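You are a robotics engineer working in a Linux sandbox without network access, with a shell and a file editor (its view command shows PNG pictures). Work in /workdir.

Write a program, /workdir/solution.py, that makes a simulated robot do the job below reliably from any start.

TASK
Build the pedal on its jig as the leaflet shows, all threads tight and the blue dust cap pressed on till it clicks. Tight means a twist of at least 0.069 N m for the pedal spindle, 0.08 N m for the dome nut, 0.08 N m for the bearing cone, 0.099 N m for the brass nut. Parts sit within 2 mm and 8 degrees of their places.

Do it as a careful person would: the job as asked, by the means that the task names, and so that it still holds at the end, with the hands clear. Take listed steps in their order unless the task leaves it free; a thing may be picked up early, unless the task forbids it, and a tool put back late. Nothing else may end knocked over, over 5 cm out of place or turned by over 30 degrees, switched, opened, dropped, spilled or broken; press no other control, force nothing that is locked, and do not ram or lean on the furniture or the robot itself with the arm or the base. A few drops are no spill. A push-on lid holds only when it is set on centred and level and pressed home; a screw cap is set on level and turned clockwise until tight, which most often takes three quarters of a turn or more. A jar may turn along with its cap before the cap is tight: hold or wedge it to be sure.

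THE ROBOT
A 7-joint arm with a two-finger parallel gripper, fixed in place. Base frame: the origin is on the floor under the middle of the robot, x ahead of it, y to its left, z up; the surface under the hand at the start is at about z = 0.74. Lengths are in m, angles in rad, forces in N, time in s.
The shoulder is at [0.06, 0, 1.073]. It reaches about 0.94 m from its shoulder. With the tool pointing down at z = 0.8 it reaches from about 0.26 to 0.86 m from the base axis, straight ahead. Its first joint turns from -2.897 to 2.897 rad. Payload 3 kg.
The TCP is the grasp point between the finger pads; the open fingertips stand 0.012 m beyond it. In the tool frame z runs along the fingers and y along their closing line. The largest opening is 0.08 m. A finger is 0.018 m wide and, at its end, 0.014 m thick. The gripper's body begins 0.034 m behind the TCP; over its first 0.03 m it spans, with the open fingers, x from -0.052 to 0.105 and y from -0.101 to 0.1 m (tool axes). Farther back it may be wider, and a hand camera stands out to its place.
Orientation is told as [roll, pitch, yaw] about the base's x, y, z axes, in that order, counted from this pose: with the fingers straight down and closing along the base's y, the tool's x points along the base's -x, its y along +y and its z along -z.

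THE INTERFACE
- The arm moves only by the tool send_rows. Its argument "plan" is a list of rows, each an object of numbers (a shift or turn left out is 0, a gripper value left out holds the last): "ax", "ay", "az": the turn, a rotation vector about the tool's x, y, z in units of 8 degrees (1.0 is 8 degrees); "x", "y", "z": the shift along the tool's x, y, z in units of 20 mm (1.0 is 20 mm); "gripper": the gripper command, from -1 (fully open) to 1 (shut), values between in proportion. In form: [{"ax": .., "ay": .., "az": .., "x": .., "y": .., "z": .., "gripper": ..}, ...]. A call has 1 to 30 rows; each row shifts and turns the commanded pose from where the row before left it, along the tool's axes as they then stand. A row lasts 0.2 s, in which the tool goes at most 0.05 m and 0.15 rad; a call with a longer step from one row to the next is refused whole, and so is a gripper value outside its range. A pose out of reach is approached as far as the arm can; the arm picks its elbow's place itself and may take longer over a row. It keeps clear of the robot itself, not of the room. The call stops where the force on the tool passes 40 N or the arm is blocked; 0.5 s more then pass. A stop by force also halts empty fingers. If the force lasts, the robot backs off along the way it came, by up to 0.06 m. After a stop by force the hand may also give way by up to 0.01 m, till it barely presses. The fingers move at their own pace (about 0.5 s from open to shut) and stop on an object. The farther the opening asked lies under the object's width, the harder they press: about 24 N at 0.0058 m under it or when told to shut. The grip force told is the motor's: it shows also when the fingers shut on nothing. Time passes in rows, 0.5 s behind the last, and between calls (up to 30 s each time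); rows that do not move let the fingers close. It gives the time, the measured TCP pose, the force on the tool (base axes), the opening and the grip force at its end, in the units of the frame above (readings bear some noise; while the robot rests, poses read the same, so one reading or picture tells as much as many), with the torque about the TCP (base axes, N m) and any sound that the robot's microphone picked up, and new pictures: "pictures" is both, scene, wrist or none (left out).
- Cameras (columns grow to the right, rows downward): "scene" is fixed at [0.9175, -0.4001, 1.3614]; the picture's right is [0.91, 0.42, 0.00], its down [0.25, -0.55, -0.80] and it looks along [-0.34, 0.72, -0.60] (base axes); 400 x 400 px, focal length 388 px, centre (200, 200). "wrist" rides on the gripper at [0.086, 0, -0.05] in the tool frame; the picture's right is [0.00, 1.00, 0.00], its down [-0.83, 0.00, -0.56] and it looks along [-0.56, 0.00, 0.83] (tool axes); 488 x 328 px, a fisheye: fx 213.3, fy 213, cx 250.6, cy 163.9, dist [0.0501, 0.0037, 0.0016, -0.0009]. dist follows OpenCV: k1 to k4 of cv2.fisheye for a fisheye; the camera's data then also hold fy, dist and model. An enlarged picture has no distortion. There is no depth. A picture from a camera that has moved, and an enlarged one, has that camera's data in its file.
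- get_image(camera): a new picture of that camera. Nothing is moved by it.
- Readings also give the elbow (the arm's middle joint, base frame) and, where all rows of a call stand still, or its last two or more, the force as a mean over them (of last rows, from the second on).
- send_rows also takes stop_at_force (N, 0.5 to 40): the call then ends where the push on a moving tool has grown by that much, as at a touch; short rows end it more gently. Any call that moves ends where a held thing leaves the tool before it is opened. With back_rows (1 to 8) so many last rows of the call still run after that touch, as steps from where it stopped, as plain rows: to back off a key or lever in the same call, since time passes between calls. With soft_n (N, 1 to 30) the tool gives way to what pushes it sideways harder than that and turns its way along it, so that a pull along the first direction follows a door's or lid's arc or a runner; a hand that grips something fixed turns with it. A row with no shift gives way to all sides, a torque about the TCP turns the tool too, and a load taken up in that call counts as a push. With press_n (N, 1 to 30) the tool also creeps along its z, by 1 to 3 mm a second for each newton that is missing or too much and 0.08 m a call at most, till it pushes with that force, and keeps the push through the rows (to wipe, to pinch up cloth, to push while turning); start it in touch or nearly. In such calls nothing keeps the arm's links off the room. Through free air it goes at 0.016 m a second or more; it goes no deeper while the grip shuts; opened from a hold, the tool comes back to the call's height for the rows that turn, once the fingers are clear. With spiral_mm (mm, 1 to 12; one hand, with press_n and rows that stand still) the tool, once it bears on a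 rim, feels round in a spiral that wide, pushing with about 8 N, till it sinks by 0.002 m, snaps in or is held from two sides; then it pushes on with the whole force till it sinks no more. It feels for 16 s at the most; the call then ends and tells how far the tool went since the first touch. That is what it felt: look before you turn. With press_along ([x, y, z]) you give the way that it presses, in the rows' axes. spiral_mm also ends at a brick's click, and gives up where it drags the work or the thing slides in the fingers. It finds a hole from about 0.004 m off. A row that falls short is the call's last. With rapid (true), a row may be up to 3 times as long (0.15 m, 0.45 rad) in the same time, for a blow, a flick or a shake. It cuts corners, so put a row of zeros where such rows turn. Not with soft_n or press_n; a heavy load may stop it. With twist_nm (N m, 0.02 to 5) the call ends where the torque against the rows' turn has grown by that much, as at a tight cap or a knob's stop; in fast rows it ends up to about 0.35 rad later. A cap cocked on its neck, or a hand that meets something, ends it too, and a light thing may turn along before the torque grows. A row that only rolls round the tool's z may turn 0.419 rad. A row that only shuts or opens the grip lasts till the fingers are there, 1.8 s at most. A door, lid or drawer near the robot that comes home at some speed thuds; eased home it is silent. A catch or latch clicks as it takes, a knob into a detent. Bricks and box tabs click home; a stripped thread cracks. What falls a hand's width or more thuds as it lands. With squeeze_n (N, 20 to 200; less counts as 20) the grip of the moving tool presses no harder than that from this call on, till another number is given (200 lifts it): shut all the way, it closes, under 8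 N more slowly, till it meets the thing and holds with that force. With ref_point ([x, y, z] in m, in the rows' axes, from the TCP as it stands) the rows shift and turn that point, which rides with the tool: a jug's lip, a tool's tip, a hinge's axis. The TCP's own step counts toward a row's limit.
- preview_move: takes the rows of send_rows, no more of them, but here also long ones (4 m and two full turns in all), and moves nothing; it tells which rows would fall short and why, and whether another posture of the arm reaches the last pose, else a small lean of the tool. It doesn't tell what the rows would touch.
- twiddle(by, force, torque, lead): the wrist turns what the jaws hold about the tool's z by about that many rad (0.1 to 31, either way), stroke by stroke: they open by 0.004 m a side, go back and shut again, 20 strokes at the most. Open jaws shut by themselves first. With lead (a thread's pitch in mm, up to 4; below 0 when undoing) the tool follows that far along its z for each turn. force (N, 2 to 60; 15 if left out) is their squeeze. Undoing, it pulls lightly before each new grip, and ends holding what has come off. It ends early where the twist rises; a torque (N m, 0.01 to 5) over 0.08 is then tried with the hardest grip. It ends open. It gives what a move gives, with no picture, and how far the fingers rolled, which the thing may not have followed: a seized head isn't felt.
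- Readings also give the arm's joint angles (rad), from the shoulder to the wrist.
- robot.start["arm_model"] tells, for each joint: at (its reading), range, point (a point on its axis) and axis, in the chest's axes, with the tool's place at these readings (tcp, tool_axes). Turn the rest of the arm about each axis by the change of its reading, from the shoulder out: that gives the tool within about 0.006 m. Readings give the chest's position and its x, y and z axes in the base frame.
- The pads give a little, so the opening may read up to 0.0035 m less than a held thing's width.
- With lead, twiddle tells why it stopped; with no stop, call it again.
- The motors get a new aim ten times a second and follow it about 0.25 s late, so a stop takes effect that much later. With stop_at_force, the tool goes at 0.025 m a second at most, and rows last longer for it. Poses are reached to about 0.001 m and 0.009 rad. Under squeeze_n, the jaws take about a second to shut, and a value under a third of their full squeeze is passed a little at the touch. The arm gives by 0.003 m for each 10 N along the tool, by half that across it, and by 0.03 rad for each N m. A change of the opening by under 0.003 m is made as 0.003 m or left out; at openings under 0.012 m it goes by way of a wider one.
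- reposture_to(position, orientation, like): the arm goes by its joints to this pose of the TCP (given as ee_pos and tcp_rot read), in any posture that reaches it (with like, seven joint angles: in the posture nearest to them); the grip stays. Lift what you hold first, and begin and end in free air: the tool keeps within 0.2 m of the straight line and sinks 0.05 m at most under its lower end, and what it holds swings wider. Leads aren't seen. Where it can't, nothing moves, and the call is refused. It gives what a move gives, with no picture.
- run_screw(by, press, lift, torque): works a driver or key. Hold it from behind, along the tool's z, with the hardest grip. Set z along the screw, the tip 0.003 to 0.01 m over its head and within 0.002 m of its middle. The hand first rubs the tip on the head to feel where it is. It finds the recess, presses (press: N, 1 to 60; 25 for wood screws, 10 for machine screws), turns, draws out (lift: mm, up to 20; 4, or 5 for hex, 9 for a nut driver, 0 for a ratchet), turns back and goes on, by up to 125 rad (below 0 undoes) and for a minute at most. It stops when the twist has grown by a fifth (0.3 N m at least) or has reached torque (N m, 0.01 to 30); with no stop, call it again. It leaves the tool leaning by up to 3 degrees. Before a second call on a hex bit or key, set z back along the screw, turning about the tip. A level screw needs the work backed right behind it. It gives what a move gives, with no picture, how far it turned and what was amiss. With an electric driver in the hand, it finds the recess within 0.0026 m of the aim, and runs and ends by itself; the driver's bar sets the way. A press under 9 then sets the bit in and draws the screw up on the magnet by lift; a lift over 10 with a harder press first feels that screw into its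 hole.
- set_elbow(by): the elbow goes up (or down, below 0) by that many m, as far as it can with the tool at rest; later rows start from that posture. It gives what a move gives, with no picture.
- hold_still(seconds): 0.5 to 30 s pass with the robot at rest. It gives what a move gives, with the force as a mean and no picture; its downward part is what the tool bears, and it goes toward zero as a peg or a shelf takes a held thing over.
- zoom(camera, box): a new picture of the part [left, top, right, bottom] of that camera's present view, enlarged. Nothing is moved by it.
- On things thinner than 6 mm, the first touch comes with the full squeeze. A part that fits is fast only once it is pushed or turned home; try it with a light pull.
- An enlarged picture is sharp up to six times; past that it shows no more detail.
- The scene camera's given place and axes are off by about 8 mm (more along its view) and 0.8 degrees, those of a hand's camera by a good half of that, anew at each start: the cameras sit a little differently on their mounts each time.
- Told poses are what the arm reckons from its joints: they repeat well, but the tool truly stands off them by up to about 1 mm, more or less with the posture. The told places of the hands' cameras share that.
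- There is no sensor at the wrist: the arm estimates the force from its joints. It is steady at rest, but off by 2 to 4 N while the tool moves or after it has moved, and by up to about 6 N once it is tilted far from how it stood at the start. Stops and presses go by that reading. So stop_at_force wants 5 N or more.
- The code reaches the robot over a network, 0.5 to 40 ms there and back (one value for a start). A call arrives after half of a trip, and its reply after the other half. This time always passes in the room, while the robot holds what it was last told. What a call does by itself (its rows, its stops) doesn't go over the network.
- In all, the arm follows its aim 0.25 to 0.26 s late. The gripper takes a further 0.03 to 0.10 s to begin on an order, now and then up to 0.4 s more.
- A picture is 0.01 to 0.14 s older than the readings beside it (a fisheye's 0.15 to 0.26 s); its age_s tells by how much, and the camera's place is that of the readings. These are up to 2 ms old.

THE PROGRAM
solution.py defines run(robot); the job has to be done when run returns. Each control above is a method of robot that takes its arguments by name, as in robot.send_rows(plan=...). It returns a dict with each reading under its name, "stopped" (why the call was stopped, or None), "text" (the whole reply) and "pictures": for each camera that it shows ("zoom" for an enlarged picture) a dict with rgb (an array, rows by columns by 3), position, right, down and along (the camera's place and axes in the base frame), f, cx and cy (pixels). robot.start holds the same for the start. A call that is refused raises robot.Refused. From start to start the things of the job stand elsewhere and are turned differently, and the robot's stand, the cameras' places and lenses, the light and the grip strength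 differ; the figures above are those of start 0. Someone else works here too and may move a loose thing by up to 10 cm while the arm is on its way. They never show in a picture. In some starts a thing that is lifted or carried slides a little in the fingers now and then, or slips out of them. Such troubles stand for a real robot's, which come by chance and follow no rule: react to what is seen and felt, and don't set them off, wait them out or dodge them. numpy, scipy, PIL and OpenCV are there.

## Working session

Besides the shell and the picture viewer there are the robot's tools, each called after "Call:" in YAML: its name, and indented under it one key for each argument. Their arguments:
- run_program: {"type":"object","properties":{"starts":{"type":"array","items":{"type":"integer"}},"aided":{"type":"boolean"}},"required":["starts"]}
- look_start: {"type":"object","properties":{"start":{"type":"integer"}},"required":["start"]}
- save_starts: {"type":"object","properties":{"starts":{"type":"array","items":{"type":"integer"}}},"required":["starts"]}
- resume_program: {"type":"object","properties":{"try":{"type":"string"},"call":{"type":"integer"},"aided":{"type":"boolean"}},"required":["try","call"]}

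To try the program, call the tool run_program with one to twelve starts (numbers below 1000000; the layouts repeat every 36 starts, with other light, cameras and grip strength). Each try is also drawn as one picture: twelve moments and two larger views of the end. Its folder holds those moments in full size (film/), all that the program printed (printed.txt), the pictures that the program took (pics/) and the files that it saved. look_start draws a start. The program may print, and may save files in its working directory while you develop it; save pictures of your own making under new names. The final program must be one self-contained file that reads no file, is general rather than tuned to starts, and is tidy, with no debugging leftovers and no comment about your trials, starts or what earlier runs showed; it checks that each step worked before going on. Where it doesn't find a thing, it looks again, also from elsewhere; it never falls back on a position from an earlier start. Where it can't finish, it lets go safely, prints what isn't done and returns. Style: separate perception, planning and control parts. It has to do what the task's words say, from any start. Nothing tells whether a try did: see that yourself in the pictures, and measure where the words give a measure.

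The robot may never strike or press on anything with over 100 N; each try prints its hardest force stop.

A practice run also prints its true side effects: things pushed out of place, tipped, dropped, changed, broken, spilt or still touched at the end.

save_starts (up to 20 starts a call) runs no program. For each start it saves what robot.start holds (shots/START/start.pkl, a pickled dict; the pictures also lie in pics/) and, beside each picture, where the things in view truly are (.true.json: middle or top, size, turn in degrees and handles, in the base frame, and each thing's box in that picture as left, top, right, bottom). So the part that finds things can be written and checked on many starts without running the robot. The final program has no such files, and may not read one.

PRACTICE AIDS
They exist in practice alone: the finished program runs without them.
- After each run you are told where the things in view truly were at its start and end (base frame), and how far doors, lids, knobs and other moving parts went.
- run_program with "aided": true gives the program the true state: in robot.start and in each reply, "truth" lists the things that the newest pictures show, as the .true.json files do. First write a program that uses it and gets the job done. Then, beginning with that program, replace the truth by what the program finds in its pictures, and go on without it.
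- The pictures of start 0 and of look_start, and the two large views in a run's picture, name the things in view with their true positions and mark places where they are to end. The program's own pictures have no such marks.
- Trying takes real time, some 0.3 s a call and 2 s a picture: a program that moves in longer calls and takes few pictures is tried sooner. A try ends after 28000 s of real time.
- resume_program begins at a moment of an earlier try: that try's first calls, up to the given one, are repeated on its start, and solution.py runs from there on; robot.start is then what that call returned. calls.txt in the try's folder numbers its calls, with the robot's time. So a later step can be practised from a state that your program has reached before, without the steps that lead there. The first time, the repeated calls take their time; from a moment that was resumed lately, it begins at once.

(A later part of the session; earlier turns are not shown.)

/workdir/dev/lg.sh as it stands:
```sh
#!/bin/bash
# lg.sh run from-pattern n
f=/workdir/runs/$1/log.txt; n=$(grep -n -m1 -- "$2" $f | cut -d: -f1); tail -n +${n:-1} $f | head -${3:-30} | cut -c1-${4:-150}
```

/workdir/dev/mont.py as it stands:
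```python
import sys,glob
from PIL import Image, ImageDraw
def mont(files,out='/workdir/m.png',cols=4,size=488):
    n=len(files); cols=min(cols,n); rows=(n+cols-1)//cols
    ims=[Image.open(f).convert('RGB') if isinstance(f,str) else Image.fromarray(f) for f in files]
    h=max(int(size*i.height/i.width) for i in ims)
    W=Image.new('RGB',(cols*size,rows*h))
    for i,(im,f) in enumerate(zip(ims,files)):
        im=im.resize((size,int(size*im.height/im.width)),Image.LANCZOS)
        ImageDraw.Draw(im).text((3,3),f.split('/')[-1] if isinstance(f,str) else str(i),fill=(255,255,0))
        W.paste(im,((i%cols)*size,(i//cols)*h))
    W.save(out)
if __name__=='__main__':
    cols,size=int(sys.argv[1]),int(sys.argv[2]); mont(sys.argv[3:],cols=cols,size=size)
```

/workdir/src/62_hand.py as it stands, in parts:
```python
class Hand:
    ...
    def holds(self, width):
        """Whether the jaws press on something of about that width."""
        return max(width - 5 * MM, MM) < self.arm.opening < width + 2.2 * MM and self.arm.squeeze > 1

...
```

View /workdir/m.png

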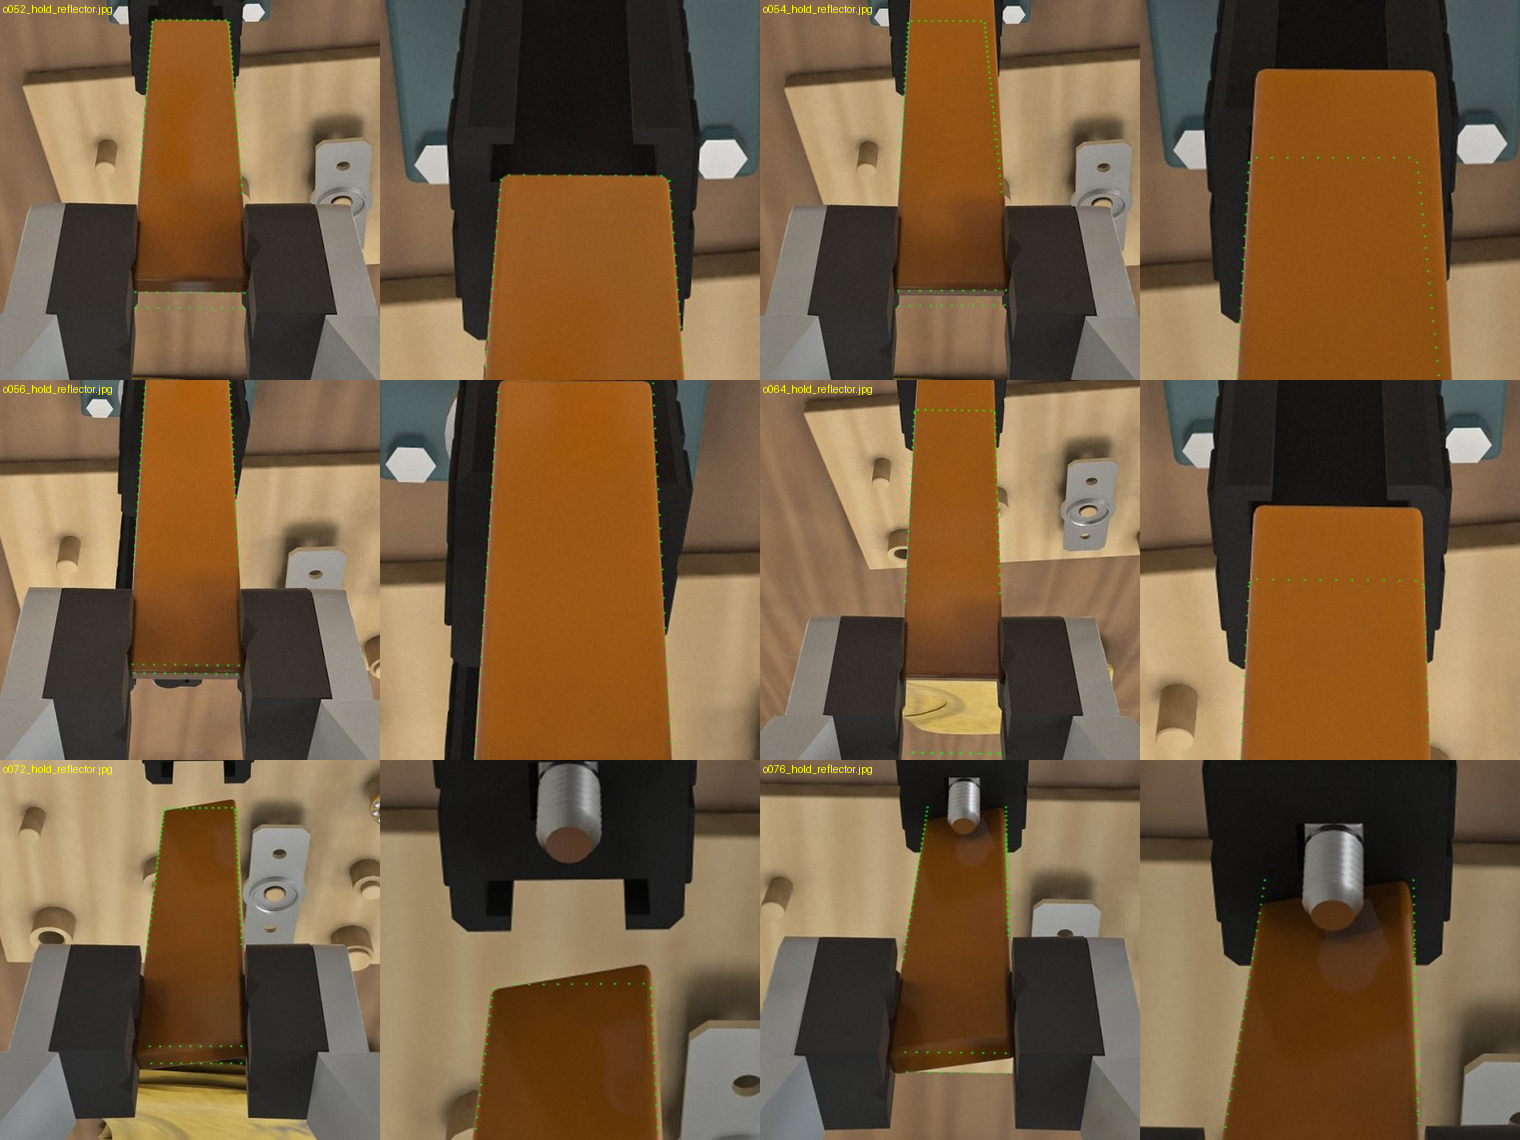

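```bash
cd /workdir
dev/lg.sh 028_start50 'survey' 26 150 | grep -v "align"; dev/lg.sh 028_start50 'STEP 11' 14 150 | grep -v align
```

```text
  40  54 survey #1 7.9s rod plate (-280.4 93.7 0.7 y86.0 t0.3); cap (-5.9 -53.2 -1.3 y45.2 t1.7); block (293.0 -183.5 68.5 y-13.9 t179.7); block (-39.
  40  54 awkward ['block', 'block', 'dome nut', 'dome nut']
  70  59  look #2 block s0.73 flat (292.3 -182.9 0.6 y-14.8 t0.1) moved 2.2 0.6s
  70  59  plan transfer block c0.2 w25 pad[0 4] pick f165 l0 o35 > f132 l0 z0 o35 2.8s
  82  64  conf #3 s0.73 alone 0.69/303 flat (293.0 -183.7 -0.2 y-13.7 t0.0) d [ 0.  -1.  -0.8]
  89  70  took o25.0/25.4 F43 off [-0.2  0.   0.1]
  93  73  hold #4 s0.63 d [0.07 0.02 0.3 ] [-0.2 -0.2 -0.1] o25.0
  95  74  release (-62.5 -117.3 0.6 y-47.8 t0.1)
 101  79  look #5 block s0.84 flat (-62.9 -117.7 -0.7 y-48.0 t0.1) moved 0.9 0.5s
 104  82  look #6 block s0.64 flat (-39.0 98.6 0.2 y25.7 t0.1) moved 1.4 0.5s
 104  82  plan transfer block c0.2 w25 pad[0 4] pick f-154 l0 o35 > f123 l0 z0 o35 0.5s
 113  88  conf #7 s0.81 alone 0.74/303 flat (-39.5 97.7 -0.5 y24.2 t0.1) d [-0.9 -0.4 -0.7]
 120  94  took o24.7/25.4 F43 off [-0.4  0.   0.2]
 125  97  hold #8 s0.61 d [-0.13  0.05  0.35] [-0.8  0.1  0.2] o24.4
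 128  98  release (16.9 -137.0 0.9 y-56.8 t1.0)
 132 103  look #9 block s0.77 flat (16.0 -137.9 -0.3 y-57.7 t0.1) moved 1.9 0.6s
 138 106  look #10 dome nut s0.84 flat (30.6 108.3 0.2 y84.8 t0.2) moved 1.3 0.2s
 138 106  plan transfer dome nut c0.3 w11 pad[0 8] pick f114 l0 o21 > f132 l0 z0 o21 0.3s
 143 109  conf #11 s0.82 alone 0.76/176 flat (31.0 108.6 0.1 y-154.9 t0.2) d [ 0.5 -0.1 -0.2]
 150 115  took o10.3/11.0 F43 off [ 0.2  0.  -0. ]
 155 118  hold #12 s0.94 d [-0.08 -0.01  0.03] [-0.1 -0.1  0. ] o10.3
 157 119  release (-319.4 -160.8 0.0 y-137.1 t0.2)
 163 124  look #13 dome nut s0.78 flat (-319.5 -160.4 0.4 y-137.1 t0.2) moved 0.6 0.2s
1001 631 == STEP 11 dome nut real 1354 cpu 81
1008 637  line #91 dome nut s0.20 (-29.6 -0.7 141.7 y51.2 t0.1) exp 139.3 0.8s
1012 640  line #92 dome nut s0.17 (-29.6 -0.8 136.3 y53.6 t0.1) exp 139.3 1.3s
1024 663 survey #93 1.1s cap (-6.2 -53.1 -0.9 y45.2 t1.7); dome nut (259.8 124.8 -0.2 y63.7 t4.8)
1033 666  look #94 dome nut s0.81 flat (258.8 124.1 1.4 y123.2 t0.2) moved 1.8 0.3s
1033 666  plan fitting dome nut NONE 0.0s
1033 666  plan fitting dome nut NONE 0.0s
1036 669  look #95 dome nut s0.77 flat (259.5 123.2 1.3 y123.4 t0.1) moved 1.2 0.3s
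1036 669  plan transfer dome nut c10.0 w13 pad[-4  8] pick f-116 l-35 o16 > f164 l-25 z1 o23 0.4s
1045 674  conf #96 s0.70 alone 0.67/217 flat (259.8 124.5 0.6 y-116.5 t0.1) d [ 1.2  0.7 -0.7]
1050 678 TROUBLE the jaws missed the dome nut o16.0 F0.0
1051 679 == STEP 11 dome nut real 1425 cpu 90
1061 684  look #97 dome nut s0.79 flat (261.3 124.3 1.4 y62.8 t0.1) moved 1.7 0.3s
```

```bash
cd /workdir && dev/lg.sh 028_start39 'STEP 1 ' 34 150 | grep -v "align\|plan"; dev/lg.sh 028_start41 'awkward' 10 150 | grep -v align; dev/lg.sh 028_start37 'STEP 10' 18 120 | grep "seat\|line\|rel"
```

```text
 289 149 == STEP 1 seal real 317 cpu 27
 296 152  look #14 seal s0.92 flat (-250.4 -129.6 24.3 y-7.8 t0.1) moved 0.4 0.2s
 306 158  conf #15 s0.94 alone 0.87/191 flat (-250.4 -129.6 24.2 y59.9 t0.2) d [ 0.1  0.1 -0.1]
 315 166  took o27.3/28.2 F18 off [-0.5  0.  -0.6]
 320 169 REFUSED reposture_to it found no way there; nothing moved
 329 174  hold #16 s0.82 d [ 0.05  0.02 -0.08] [-0.1  0.2 -0.1] o27.3
 332 175  release (179.1 -180.3 4.0 y-23.0 t14.9)
 334 177 == STEP 1 seal real 363 cpu 31
 341 182  look #17 seal s0.87 flat (179.0 -181.1 0.3 y-23.0 t0.0) moved 1.4 0.1s
 349 188  conf #18 s0.85 alone 0.81/208 flat (178.7 -181.2 0.5 y-135.1 t0.1) d [-0.2  0.1  0.2]
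 356 194 TROUBLE the seal slipped out of the jaws o23.3 F0.8
 358 195 == STEP 1 seal real 383 cpu 32
 365 201  line #19 seal s0.18 (0.0 -0.1 55.7 y-0.0 t0.0) exp 55.7 0.3s
 370 204  line #20 seal s0.18 (0.0 -0.0 55.7 y-0.0 t0.0) exp 55.7 0.4s
 380 227 survey #21 1.5s seal (178.5 -180.5 -1.1 y45.0 t1.2); rod plate (-341.8 -86.7 2.3 y72.9 t0.1); cap (-40.4 -140.2 -0.8 y-122.4 t0.6); block (28
 389 230  look #22 seal s0.87 flat (178.9 -181.4 0.4 y45.0 t0.1) moved 1.8 0.1s
 398 236  conf #23 s0.91 alone 0.86/208 flat (178.9 -181.3 0.4 y-135.0 t0.1) d [0. 0. 0.]
 407 244 TROUBLE the seal slipped out of the jaws o24.1 F0.5
 408 245 == STEP 1 seal real 434 cpu 40
 416 251  line #24 seal s0.18 (0.0 -0.1 55.7 y0.0 t0.0) exp 55.7 0.3s
 420 254  line #25 seal s0.18 (-0.0 -0.0 55.7 y0.0 t0.0) exp 55.7 0.4s
 431 277 survey #26 1.8s seal (178.0 -181.2 -0.3 y44.5 t2.2); rod plate (-341.8 -86.7 2.2 y72.8 t0.0); cap (-39.9 -139.6 -0.6 y-122.4 t1.7); block (28
 441 280  look #27 seal s0.87 flat (178.7 -181.9 0.3 y45.0 t0.1) moved 1.2 0.1s
 450 286  conf #28 s0.91 alone 0.88/208 flat (178.8 -181.8 0.5 y-135.1 t0.1) d [ 0.2 -0.   0.2]
  40  54 awkward ['rod plate', 'block', 'block', 'dome nut', 'dome nut', 'cap']
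  54  57  look #2 rod plate s0.94 flat (-37.0 83.2 17.7 y161.2 t100.3) moved 0.4 0.5s
  54  57  plan transfer rod plate c19.7 w66 pad[0 4] pick f71 l15 o76 > f-44 l15 z18 o76 1.9s
  60  60  conf #3 s0.90 alone 0.88/535 flat (-37.1 83.3 17.9 y161.2 t100.3) d [-0.   0.2  0.2]
  70  68  took o65.6/65.8 F27 off [ 0.   0.  -0.2]
  76  71  hold #4 s0.85 d [ 0.01  0.03 -0.3 ] [ 0.2 -0.2 -0.1] o65.6
  78  72  release (-10.9 -149.5 18.3 y45.9 t99.3)
  86  77  look #5 rod plate s0.92 flat (-10.4 -149.4 18.1 y45.8 t100.4) moved 0.4 0.5s
  86  77  plan transfer rod plate c8.4 w66 pad[-5  8] pick f-44 l-50 o76 > f114 l45 z1 o76 0.2s
 735 472  seat #68 s0.59 (31.4 2.6 146.1 y0.1 t0.0) was (28.2 -0.6 146.1 y0.1 t0.0)
 745 479  release (31.5 2.3 144.3 y-144.6 t0.3)
 753 487  line #69 dome nut s0.75 (29.9 0.5 145.5 y35.2 t0.2) exp 145.2 0.9s
 792 502  line #70 dome nut s0.33 (30.3 0.4 141.9 y33.2 t0.2) exp 142.5 0.5s
 812 510  line #71 dome nut s0.33 (30.2 0.3 140.4 y34.1 t0.1) exp 140.3 0.4s
```

```bash
cd /workdir && grep -n "" runs/028_start50/log.txt | sed -n '29,42p' | cut -c1-170; dev/lg.sh 028_start50 '1033 666  plan fitting' 12 170 | grep "align\|\*"; a=runs/028_start38; python3 dev/mont.py 3 420 $a/o002* $a/o086* runs/028_start37/o068* runs/028_start50/o096* runs/028_start50/o015* $a/o088*
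```

```text
29: 169 127  plan transfer dome nut c12.6 w13 pad[ 0 10] pick f-119 l-30 o16 > f10 l-20 z1 o19 0.2s
30: 179 132  conf #15 s0.81 alone 0.77/211 flat (259.8 123.1 0.5 y-118.9 t0.1) d [ 1.  -0.2 -0.6]
31: 181 134  align 2 [-0.4  0.4  0.4] 0.3deg
32: 186 138  took o11.4/12.7 F43 off [-0.9  0.   0.2]
33: 187 139   * send_rows z120.3 F [-1.0, -0.9, 0.4] o0.0 stopped in row 4: the held thing left the tool; the commanded pose is now the measured one
34: 187 139 TROUBLE the dome nut slipped out of the jaws o0.0 F33.1
35: 188 140 awkward []
36: 188 140 == STEP 0 spindle real 246 cpu 44
37: 200 143  look #16 spindle s0.85 flat (-204.5 68.9 11.7 y-35.2 t0.0) moved 0.9 0.3s
38: 200 143  plan fitting spindle c1.1 w11 pad[0 4] pick f135 l0 o21 > f-125 l0 z41 o21 0.2s
39: 204 146  conf #17 s0.68 alone 0.51/312 flat (-203.7 69.3 12.2 y-135.0 t0.1) d [ 0.9 -0.3  0.5]
40: 208 150  align 4 [-0.3  0.3  0.7] 0.3deg
41: 215 154  took o10.4/10.8 F43 off [ 0.8  0.  -0.2]
42: 220 158  hold #18 s0.72 d [0.2  0.1  0.09] [ 0.2  0.2 -0. ] o10.4
1047 676  align 2 [-0.2  0.1 -0.3] 0.2deg
```

View /workdir/m.png

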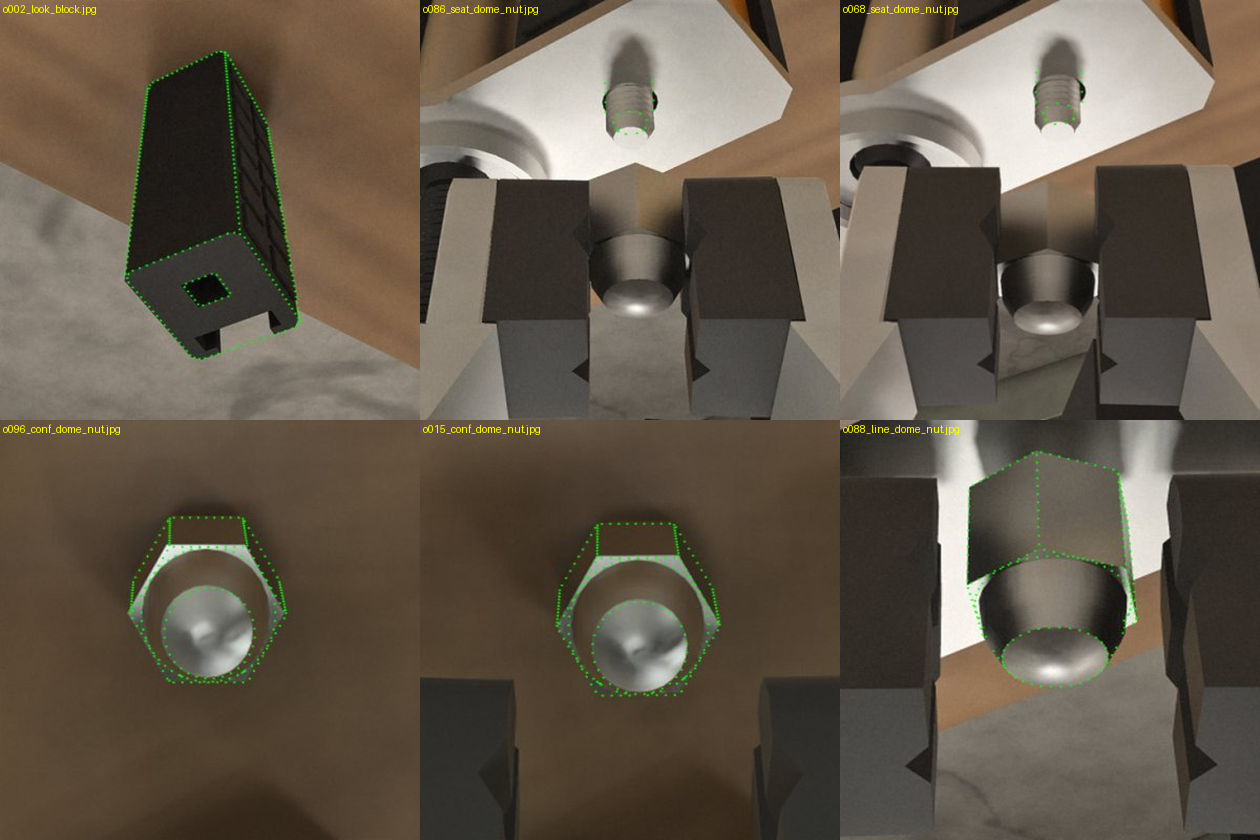

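```bash
cd /workdir
grep -n "^67[4-8]\|^16[89]" runs/028_start50/calls.txt | cut -c1-260 | tail -5; grep "^169" runs/028_start39/calls.txt | cut -c1-400;  grep "^\(89\|90\)" runs/028_start41/calls.txt | cut -c1-400; ls runs/028_start50 | grep -v "^o\|^s[0-9]"; head -3 runs/028_start50/calls.txt | cut -c1-200
```

```text
674:674 1045.7 s zoom
675:675 1046.7 s send_rows
676:676 1047.7 s hold_still
677:677 1049.6 s send_rows
678:678 1050.5 s send_rows
169 321.8 s send_rows
89 104.9 s send_rows
90 105.8 s send_rows
calls.txt
cases.pkl
film
film.png
log.txt
pics
printed.txt
solution.py
1 0.0 s get_image
2 2.0 s send_rows
3 3.1 s hold_still
```

```bash
cd /workdir; wc -l src/*.py; ls runs | tail -15
```

```text
   110 src/00_geometry.py
   164 src/10_shape.py
   141 src/12_models.py
    86 src/14_kinds.py
    56 src/16_steps.py
   115 src/20_world.py
   174 src/30_view.py
   234 src/32_fit.py
   147 src/34_search.py
   165 src/36_bench.py
    85 src/38_close.py
    97 src/40_kin.py
    86 src/42_space.py
   357 src/44_grasp.py
   122 src/60_arm.py
    83 src/62_hand.py
   166 src/64_scout.py
   259 src/66_build.py
  2647 total
025_start3
025_start5
025_start53
026_start5
027_start53
028_start36
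028_start37
028_start38
028_start39
028_start41
028_start48
028_start50
028_start54
028_start55
028_start89
```

```bash
cd /workdir; cat src/66_build.py
```

```text
# Shifts (mm, ahead of the camera and to its left) with which a part is tried on its mate.
TRIES = ((0, 0), (0, 0), (1, 0), (-1, 0), (0, 1), (0, -1), (2, 0), (-2, 0))
SEATED = 1.5    # mm above its seat up to which a part counts as home


class Builder:
    """Works through the steps of the leaflet."""

    def __init__(self, robot):
        self.refused = robot.Refused
        self.world, self.arm = World(), Arm(robot)
        self.planner = Planner(self.world, self.arm.kinematics)
        self.hand = Hand(self.arm, self.planner)
        self.scout = Scout(robot, self.hand)

    def build(self):
        self.persist(self.scout.first_survey, 2)
        self.persist(self.prepare, 4)
        for step in STEPS:
            self.persist(functools.partial(self.perform, step), 8)

    def persist(self, task, attempts):
        """Tries a task until it goes through, freeing the hand after each failure."""
        for attempt in range(attempts):
            try:
                if attempt:
                    self.free_hand()
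                return task()
            except (Trouble, self.refused):
                if attempt == attempts - 1:
                    raise

    def free_hand(self):
        """Puts down what the hand carries, or lets go of what it was turning."""
        if self.hand.part:
            self.set_down(None)
        else:
            self.arm.grip(min(self.arm.opening + 4 * MM, 0.08))

    def prepare(self):
        """Moves the parts that would be hard to take, or in the way, once the pedal grows."""
        for _ in range(3):
            if not [part for part in self.planner.awkward() if self.clear_away(part)]:
                return

    def find(self, part):
        """Near views of a part, after a new survey if its place is unknown."""
        if part.pose is None:
            self.scout.survey()
        if part.pose is None:
            raise Trouble(f'the {part.name} was not found')
        return self.scout.look_at(part)

    def clear_away(self, part):
        """Brings a part to a roomy spot and turns it as upright as can be; gives whether it could be moved."""
        moves = 0
        for _ in range(6):
            views = self.find(part)
            if moves and part.uprightness(part.pose) > 0.9:
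                break
            plan = self.planner.transfer(part)
            if plan is None:
                other = self.planner.obstacle(part)
                if other is None or not self.clear_away(other):
                    break
            elif moves and part.uprightness(plan.place.tool @ plan.grip.hold) < part.uprightness(part.pose) + 0.3:
                break
            else:
                self.take(part, plan, views)
                self.set_down(plan.place)
                moves += 1
        return moves > 0

    def take(self, part, plan, views):
        stop, part.pose = plan.pick, plan.pose
        eye = (stop.tool.shifted(stop.rise * Z) @ CAMERA_MOUNT).p
        if all(unit(eye - part.centre) @ unit(view.pose.p - part.centre) > 0.9 for view in views):
            views = views + [self.scout.visit(part.pose(part.shape.core[:20]), eye)]
        self.hand.hover(stop, stop.opening)
        self.scout.confirm(part, views)
        self.hand.take(part, plan.grip, stop.tool.p[2] + stop.rise)

    def set_down(self, stop):
        """Leaves the held part on the table, at the stop if there is one and the part has not slid."""
        hand, planner, part = self.hand, self.planner, self.hand.part
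        for _ in range(3):
            space = planner.space()
            stop = stop or next(planner.set_downs(space, part, hand.grip, planner.spots(part, space)), None)
            if stop is None:
                raise Trouble(f'there is no place to put the {part.name} down')
            hand.hover(stop)
            opening, slid = stop.opening, self.scout.review_hold()
            if not slid:
                break
            stop = None
        top = self.arm.pose.p[2]
        gap = (self.arm.pose @ hand.grip.hold)(part.shape.hull)[:, 2].min() - self.world.level
        hand.lower(top - gap + 0.3 * MM, 8, 3 * MM)
        hand.release(opening)
        part.pose = self.world.settled(part, part.pose) or part.pose
        hand.rise(max(top, part.pose(part.shape.hull)[:, 2].max() + 0.022))

    def perform(self, step):
        world, part = self.world, self.world.part_for(step)
        if part.pose is None:
            self.scout.inspect(part, step, step.seat)
        holds = step.thread.bites - 0.7 if step.thread else step.release if step.snaps else step.seat + SEATED
        if not world.in_line(part, step, holds):
            self.place(part, *self.fetch(part, step))
        if step.thread:
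            self.screw(part, step)
        if step.snaps:
            self.press(part, step)
        if not world.in_line(part, step, step.seat + SEATED):
            raise Trouble(f'the {part.name} is not in its seat')
        world.built.append(part)

    def fetch(self, part, step):
        """Takes a part in a grip that suits its step. Gives the way of doing the step and the stop where it ends."""
        planner = self.planner
        for limit in (EASY, EASY, HARD):
            views = self.find(part)
            plan = step.better and planner.fitting(part, step.better)
            way, plan = (step.better, plan) if plan else (step, planner.fitting(part, step, limit))
            other = None if plan else planner.obstacle(part, step)
            if plan is None and other is None and self.world.on_peg(part):
                plan = planner.fitting(part, step)
            if plan is None and not self.clear_away(other or part):
                plan = planner.fitting(part, step)
            if plan:
                self.take(part, plan, views)
                return way, plan.place, plan.place.tool @ plan.grip.hold
        raise Trouble(f'there is no way to take the {part.name}')

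    def place(self, part, step, stop, goal):
        """Puts the held part onto its mate, gives it the first turn if it has a thread, and lets go."""
        arm, hand, world, thread = self.arm, self.hand, self.world, step.thread
        stop = self.insert(part, step, stop, goal)
        stopped = None
        if thread:
            axis, start, sinking = (arm.aim @ hand.grip.hold).p, arm.aim, -thread.pitch / 3 * MM * Z
            turns = [start.turned(-s * SWEEP * Z, axis).shifted(s * sinking) for s in steps(SWEEP, 0.13)]
            stopped = arm.run(turns[1:], squeeze_n=20)
        hand.release(stop.opening)
        expected = thread.bites - thread.pitch / 3 if thread else world.height(part.pose) if step.snaps else step.seat
        part.pose = world.seat(step, expected)
        hand.rise(stop.tool.p[2] + min(stop.rise, 0.04))
        self.scout.inspect(part, step, expected)
        if stopped or not world.in_line(part, step, step.release + 1):
            raise Trouble(f'the {part.name} did not go on')

    def insert(self, part, step, stop, goal):
        """Lines the held part up over its mate and lowers it as far as the stop; gives the stop that it used."""
        arm, hand, world, mate = self.arm, self.hand, self.world, self.world.mate(step)
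        for ahead, left in TRIES:
            hand.hover(stop)
            slid, shown, entry = self.scout.review_entry(step)
            moved = entry @ world.seat(step, step.entry).inv()
            target, hold, yaw = moved @ goal, hand.grip.hold, facing(arm.pose)
            if step.x:
                mate.pose, goal = moved @ mate.pose, target
            if slid:
                stop = self.planner.install(self.planner.space(), part, hand.grip, step)
                if stop is None:
                    break
                goal = stop.tool @ hold
                continue
            tool = (target @ hold.inv()).shifted((ahead * along(yaw) + left * along(yaw + math.pi / 2)) * MM)
            hand.check(arm.align(tool.shifted((step.entry + 3 - world.height(target)) * MM * Z), hold.p))
            if step.lean and hand.lower(tool.p[2] + 8 * MM, 13) < 2 * MM:
                foot = world.jig.pose.p - entry.p
                hand.check(arm.align(tool.shifted([*foot[:2], 8 * MM]), hold.p))
            if step.thread:
                hand.lower(tool.p[2] - 2.5 * MM, 7, 2 * MM)
            else:
                hand.lower(tool.p[2] + (0 if step.lean else 0.5) * MM, 13, 2.5 * MM)
            if world.height(arm.pose @ hold) < step.release + 1 and not (step.deepest and self.tipped(step, shown)):
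                return stop
            hand.rise(stop.tool.p[2] + stop.rise)
        raise Trouble(f'the {part.name} does not go onto its place')

    def tipped(self, step, shown):
        """Whether the held part has pushed its mate over instead of going in."""
        slid, still_shown, entry = self.scout.review_entry(step)
        return slid or still_shown < 0.75 * shown or entry.gap(self.world.seat(step, step.entry))[0] > 1.8 * MM

    def screw(self, part, step):
        """Runs a part down its thread in quick strokes, and tightens it with strokes that feel the twist."""
        arm, hand, world, thread = self.arm, self.hand, self.world, step.thread
        stop = self.planner.screwing(self.planner.space([part]), step)
        if stop is None:
            raise Trouble(f'there is no room to turn the {part.name}')
        height, advance = world.height(part.pose), thread.pitch / 3

        def start():
            return stop.tool.shifted((thread.level(height) - thread.level(step.seat)) * MM * Z)

        above = Pose(part.pose(part.shape.high[2] * Z) + (TIPS + 6 * MM) * Z, stop.tool.R)
        hand.travel(above, stop.joints, stop.opening)
        hand.check(arm.align(above, TIPS * Z))
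        stop.tool = Pose([*arm.aim.p[:2], stop.tool.p[2]], stop.tool.R)
        if hand.lower(start().p[2], 10) > 2.5 * MM:
            raise Trouble(f'the fingers do not pass the {part.name}')
        while (strokes := min(9, int((height - step.seat - 0.9) / advance))) > 0:
            before = height
            for _ in range(strokes):
                hand.stroke((thread.level(height) - thread.level(height - advance)) * MM, stop.opening)
                height -= advance
            score, part.pose = find_in_line(world, part, step, [self.scout.picture(part.pose(part.shape.hull))], height)
            if score < LIKELY or strokes > 3 and world.height(part.pose) > (before + height) / 2 + 0.3:
                hand.rise(above.p[2])
                self.scout.inspect(part, step, height)
                raise Trouble(f'the {part.name} does not run down its thread')
            height = min(world.height(part.pose), before - advance)
            hand.check(arm.move(start()))
        for _ in range(14):
            if arm.twiddle(by=SWEEP, lead=thread.pitch, torque=thread.torque, force=15):
                hand.rise(above.p[2])
                return self.scout.inspect(part, step, step.seat)
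            height = max(height - advance, step.seat)
            hand.check(arm.move(start(), turn=0.14, openings=[(0, stop.opening)]))
        hand.rise(above.p[2])
        raise Trouble(f'the {part.name} does not get tight')

    def press(self, part, step):
        """Presses a part home with the shut fingertips."""
        arm, hand = self.arm, self.hand
        stop = self.planner.pressing(self.planner.space([part]), step)
        if stop is None:
            raise Trouble(f'there is no room to press the {part.name}')
        hand.hover(stop, 0)
        hand.check(arm.align(stop.tool.shifted(stop.rise * Z), TIPS * Z))
        for force in (28, 36):
            hand.lower(stop.tool.p[2] - 0.014, force, 1.5 * MM)
            hand.rise(stop.tool.p[2] + stop.rise)
            if any('click' in sound for sound in arm.sounds):
                break
        arm.grip(0.08)
        self.scout.inspect(part, step, step.seat)

    def withdraw(self):
        """Ends with the hand empty, open and well above the bench."""
        try:
            self.free_hand()
        finally:
            self.hand.rise(max(self.arm.pose.p[2], self.world.level + 0.26))


def run(robot):
    builder = Builder(robot)
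    for task in (builder.build, builder.withdraw):
        try:
            task()
        except (Trouble, robot.Refused) as trouble:
            print(f'Stopped: {trouble}.')
    left = [step.part for step in STEPS[len(builder.world.built):]]
    print(f'Not done: {", ".join(left)}.' if left else 'The pedal is built.')
```

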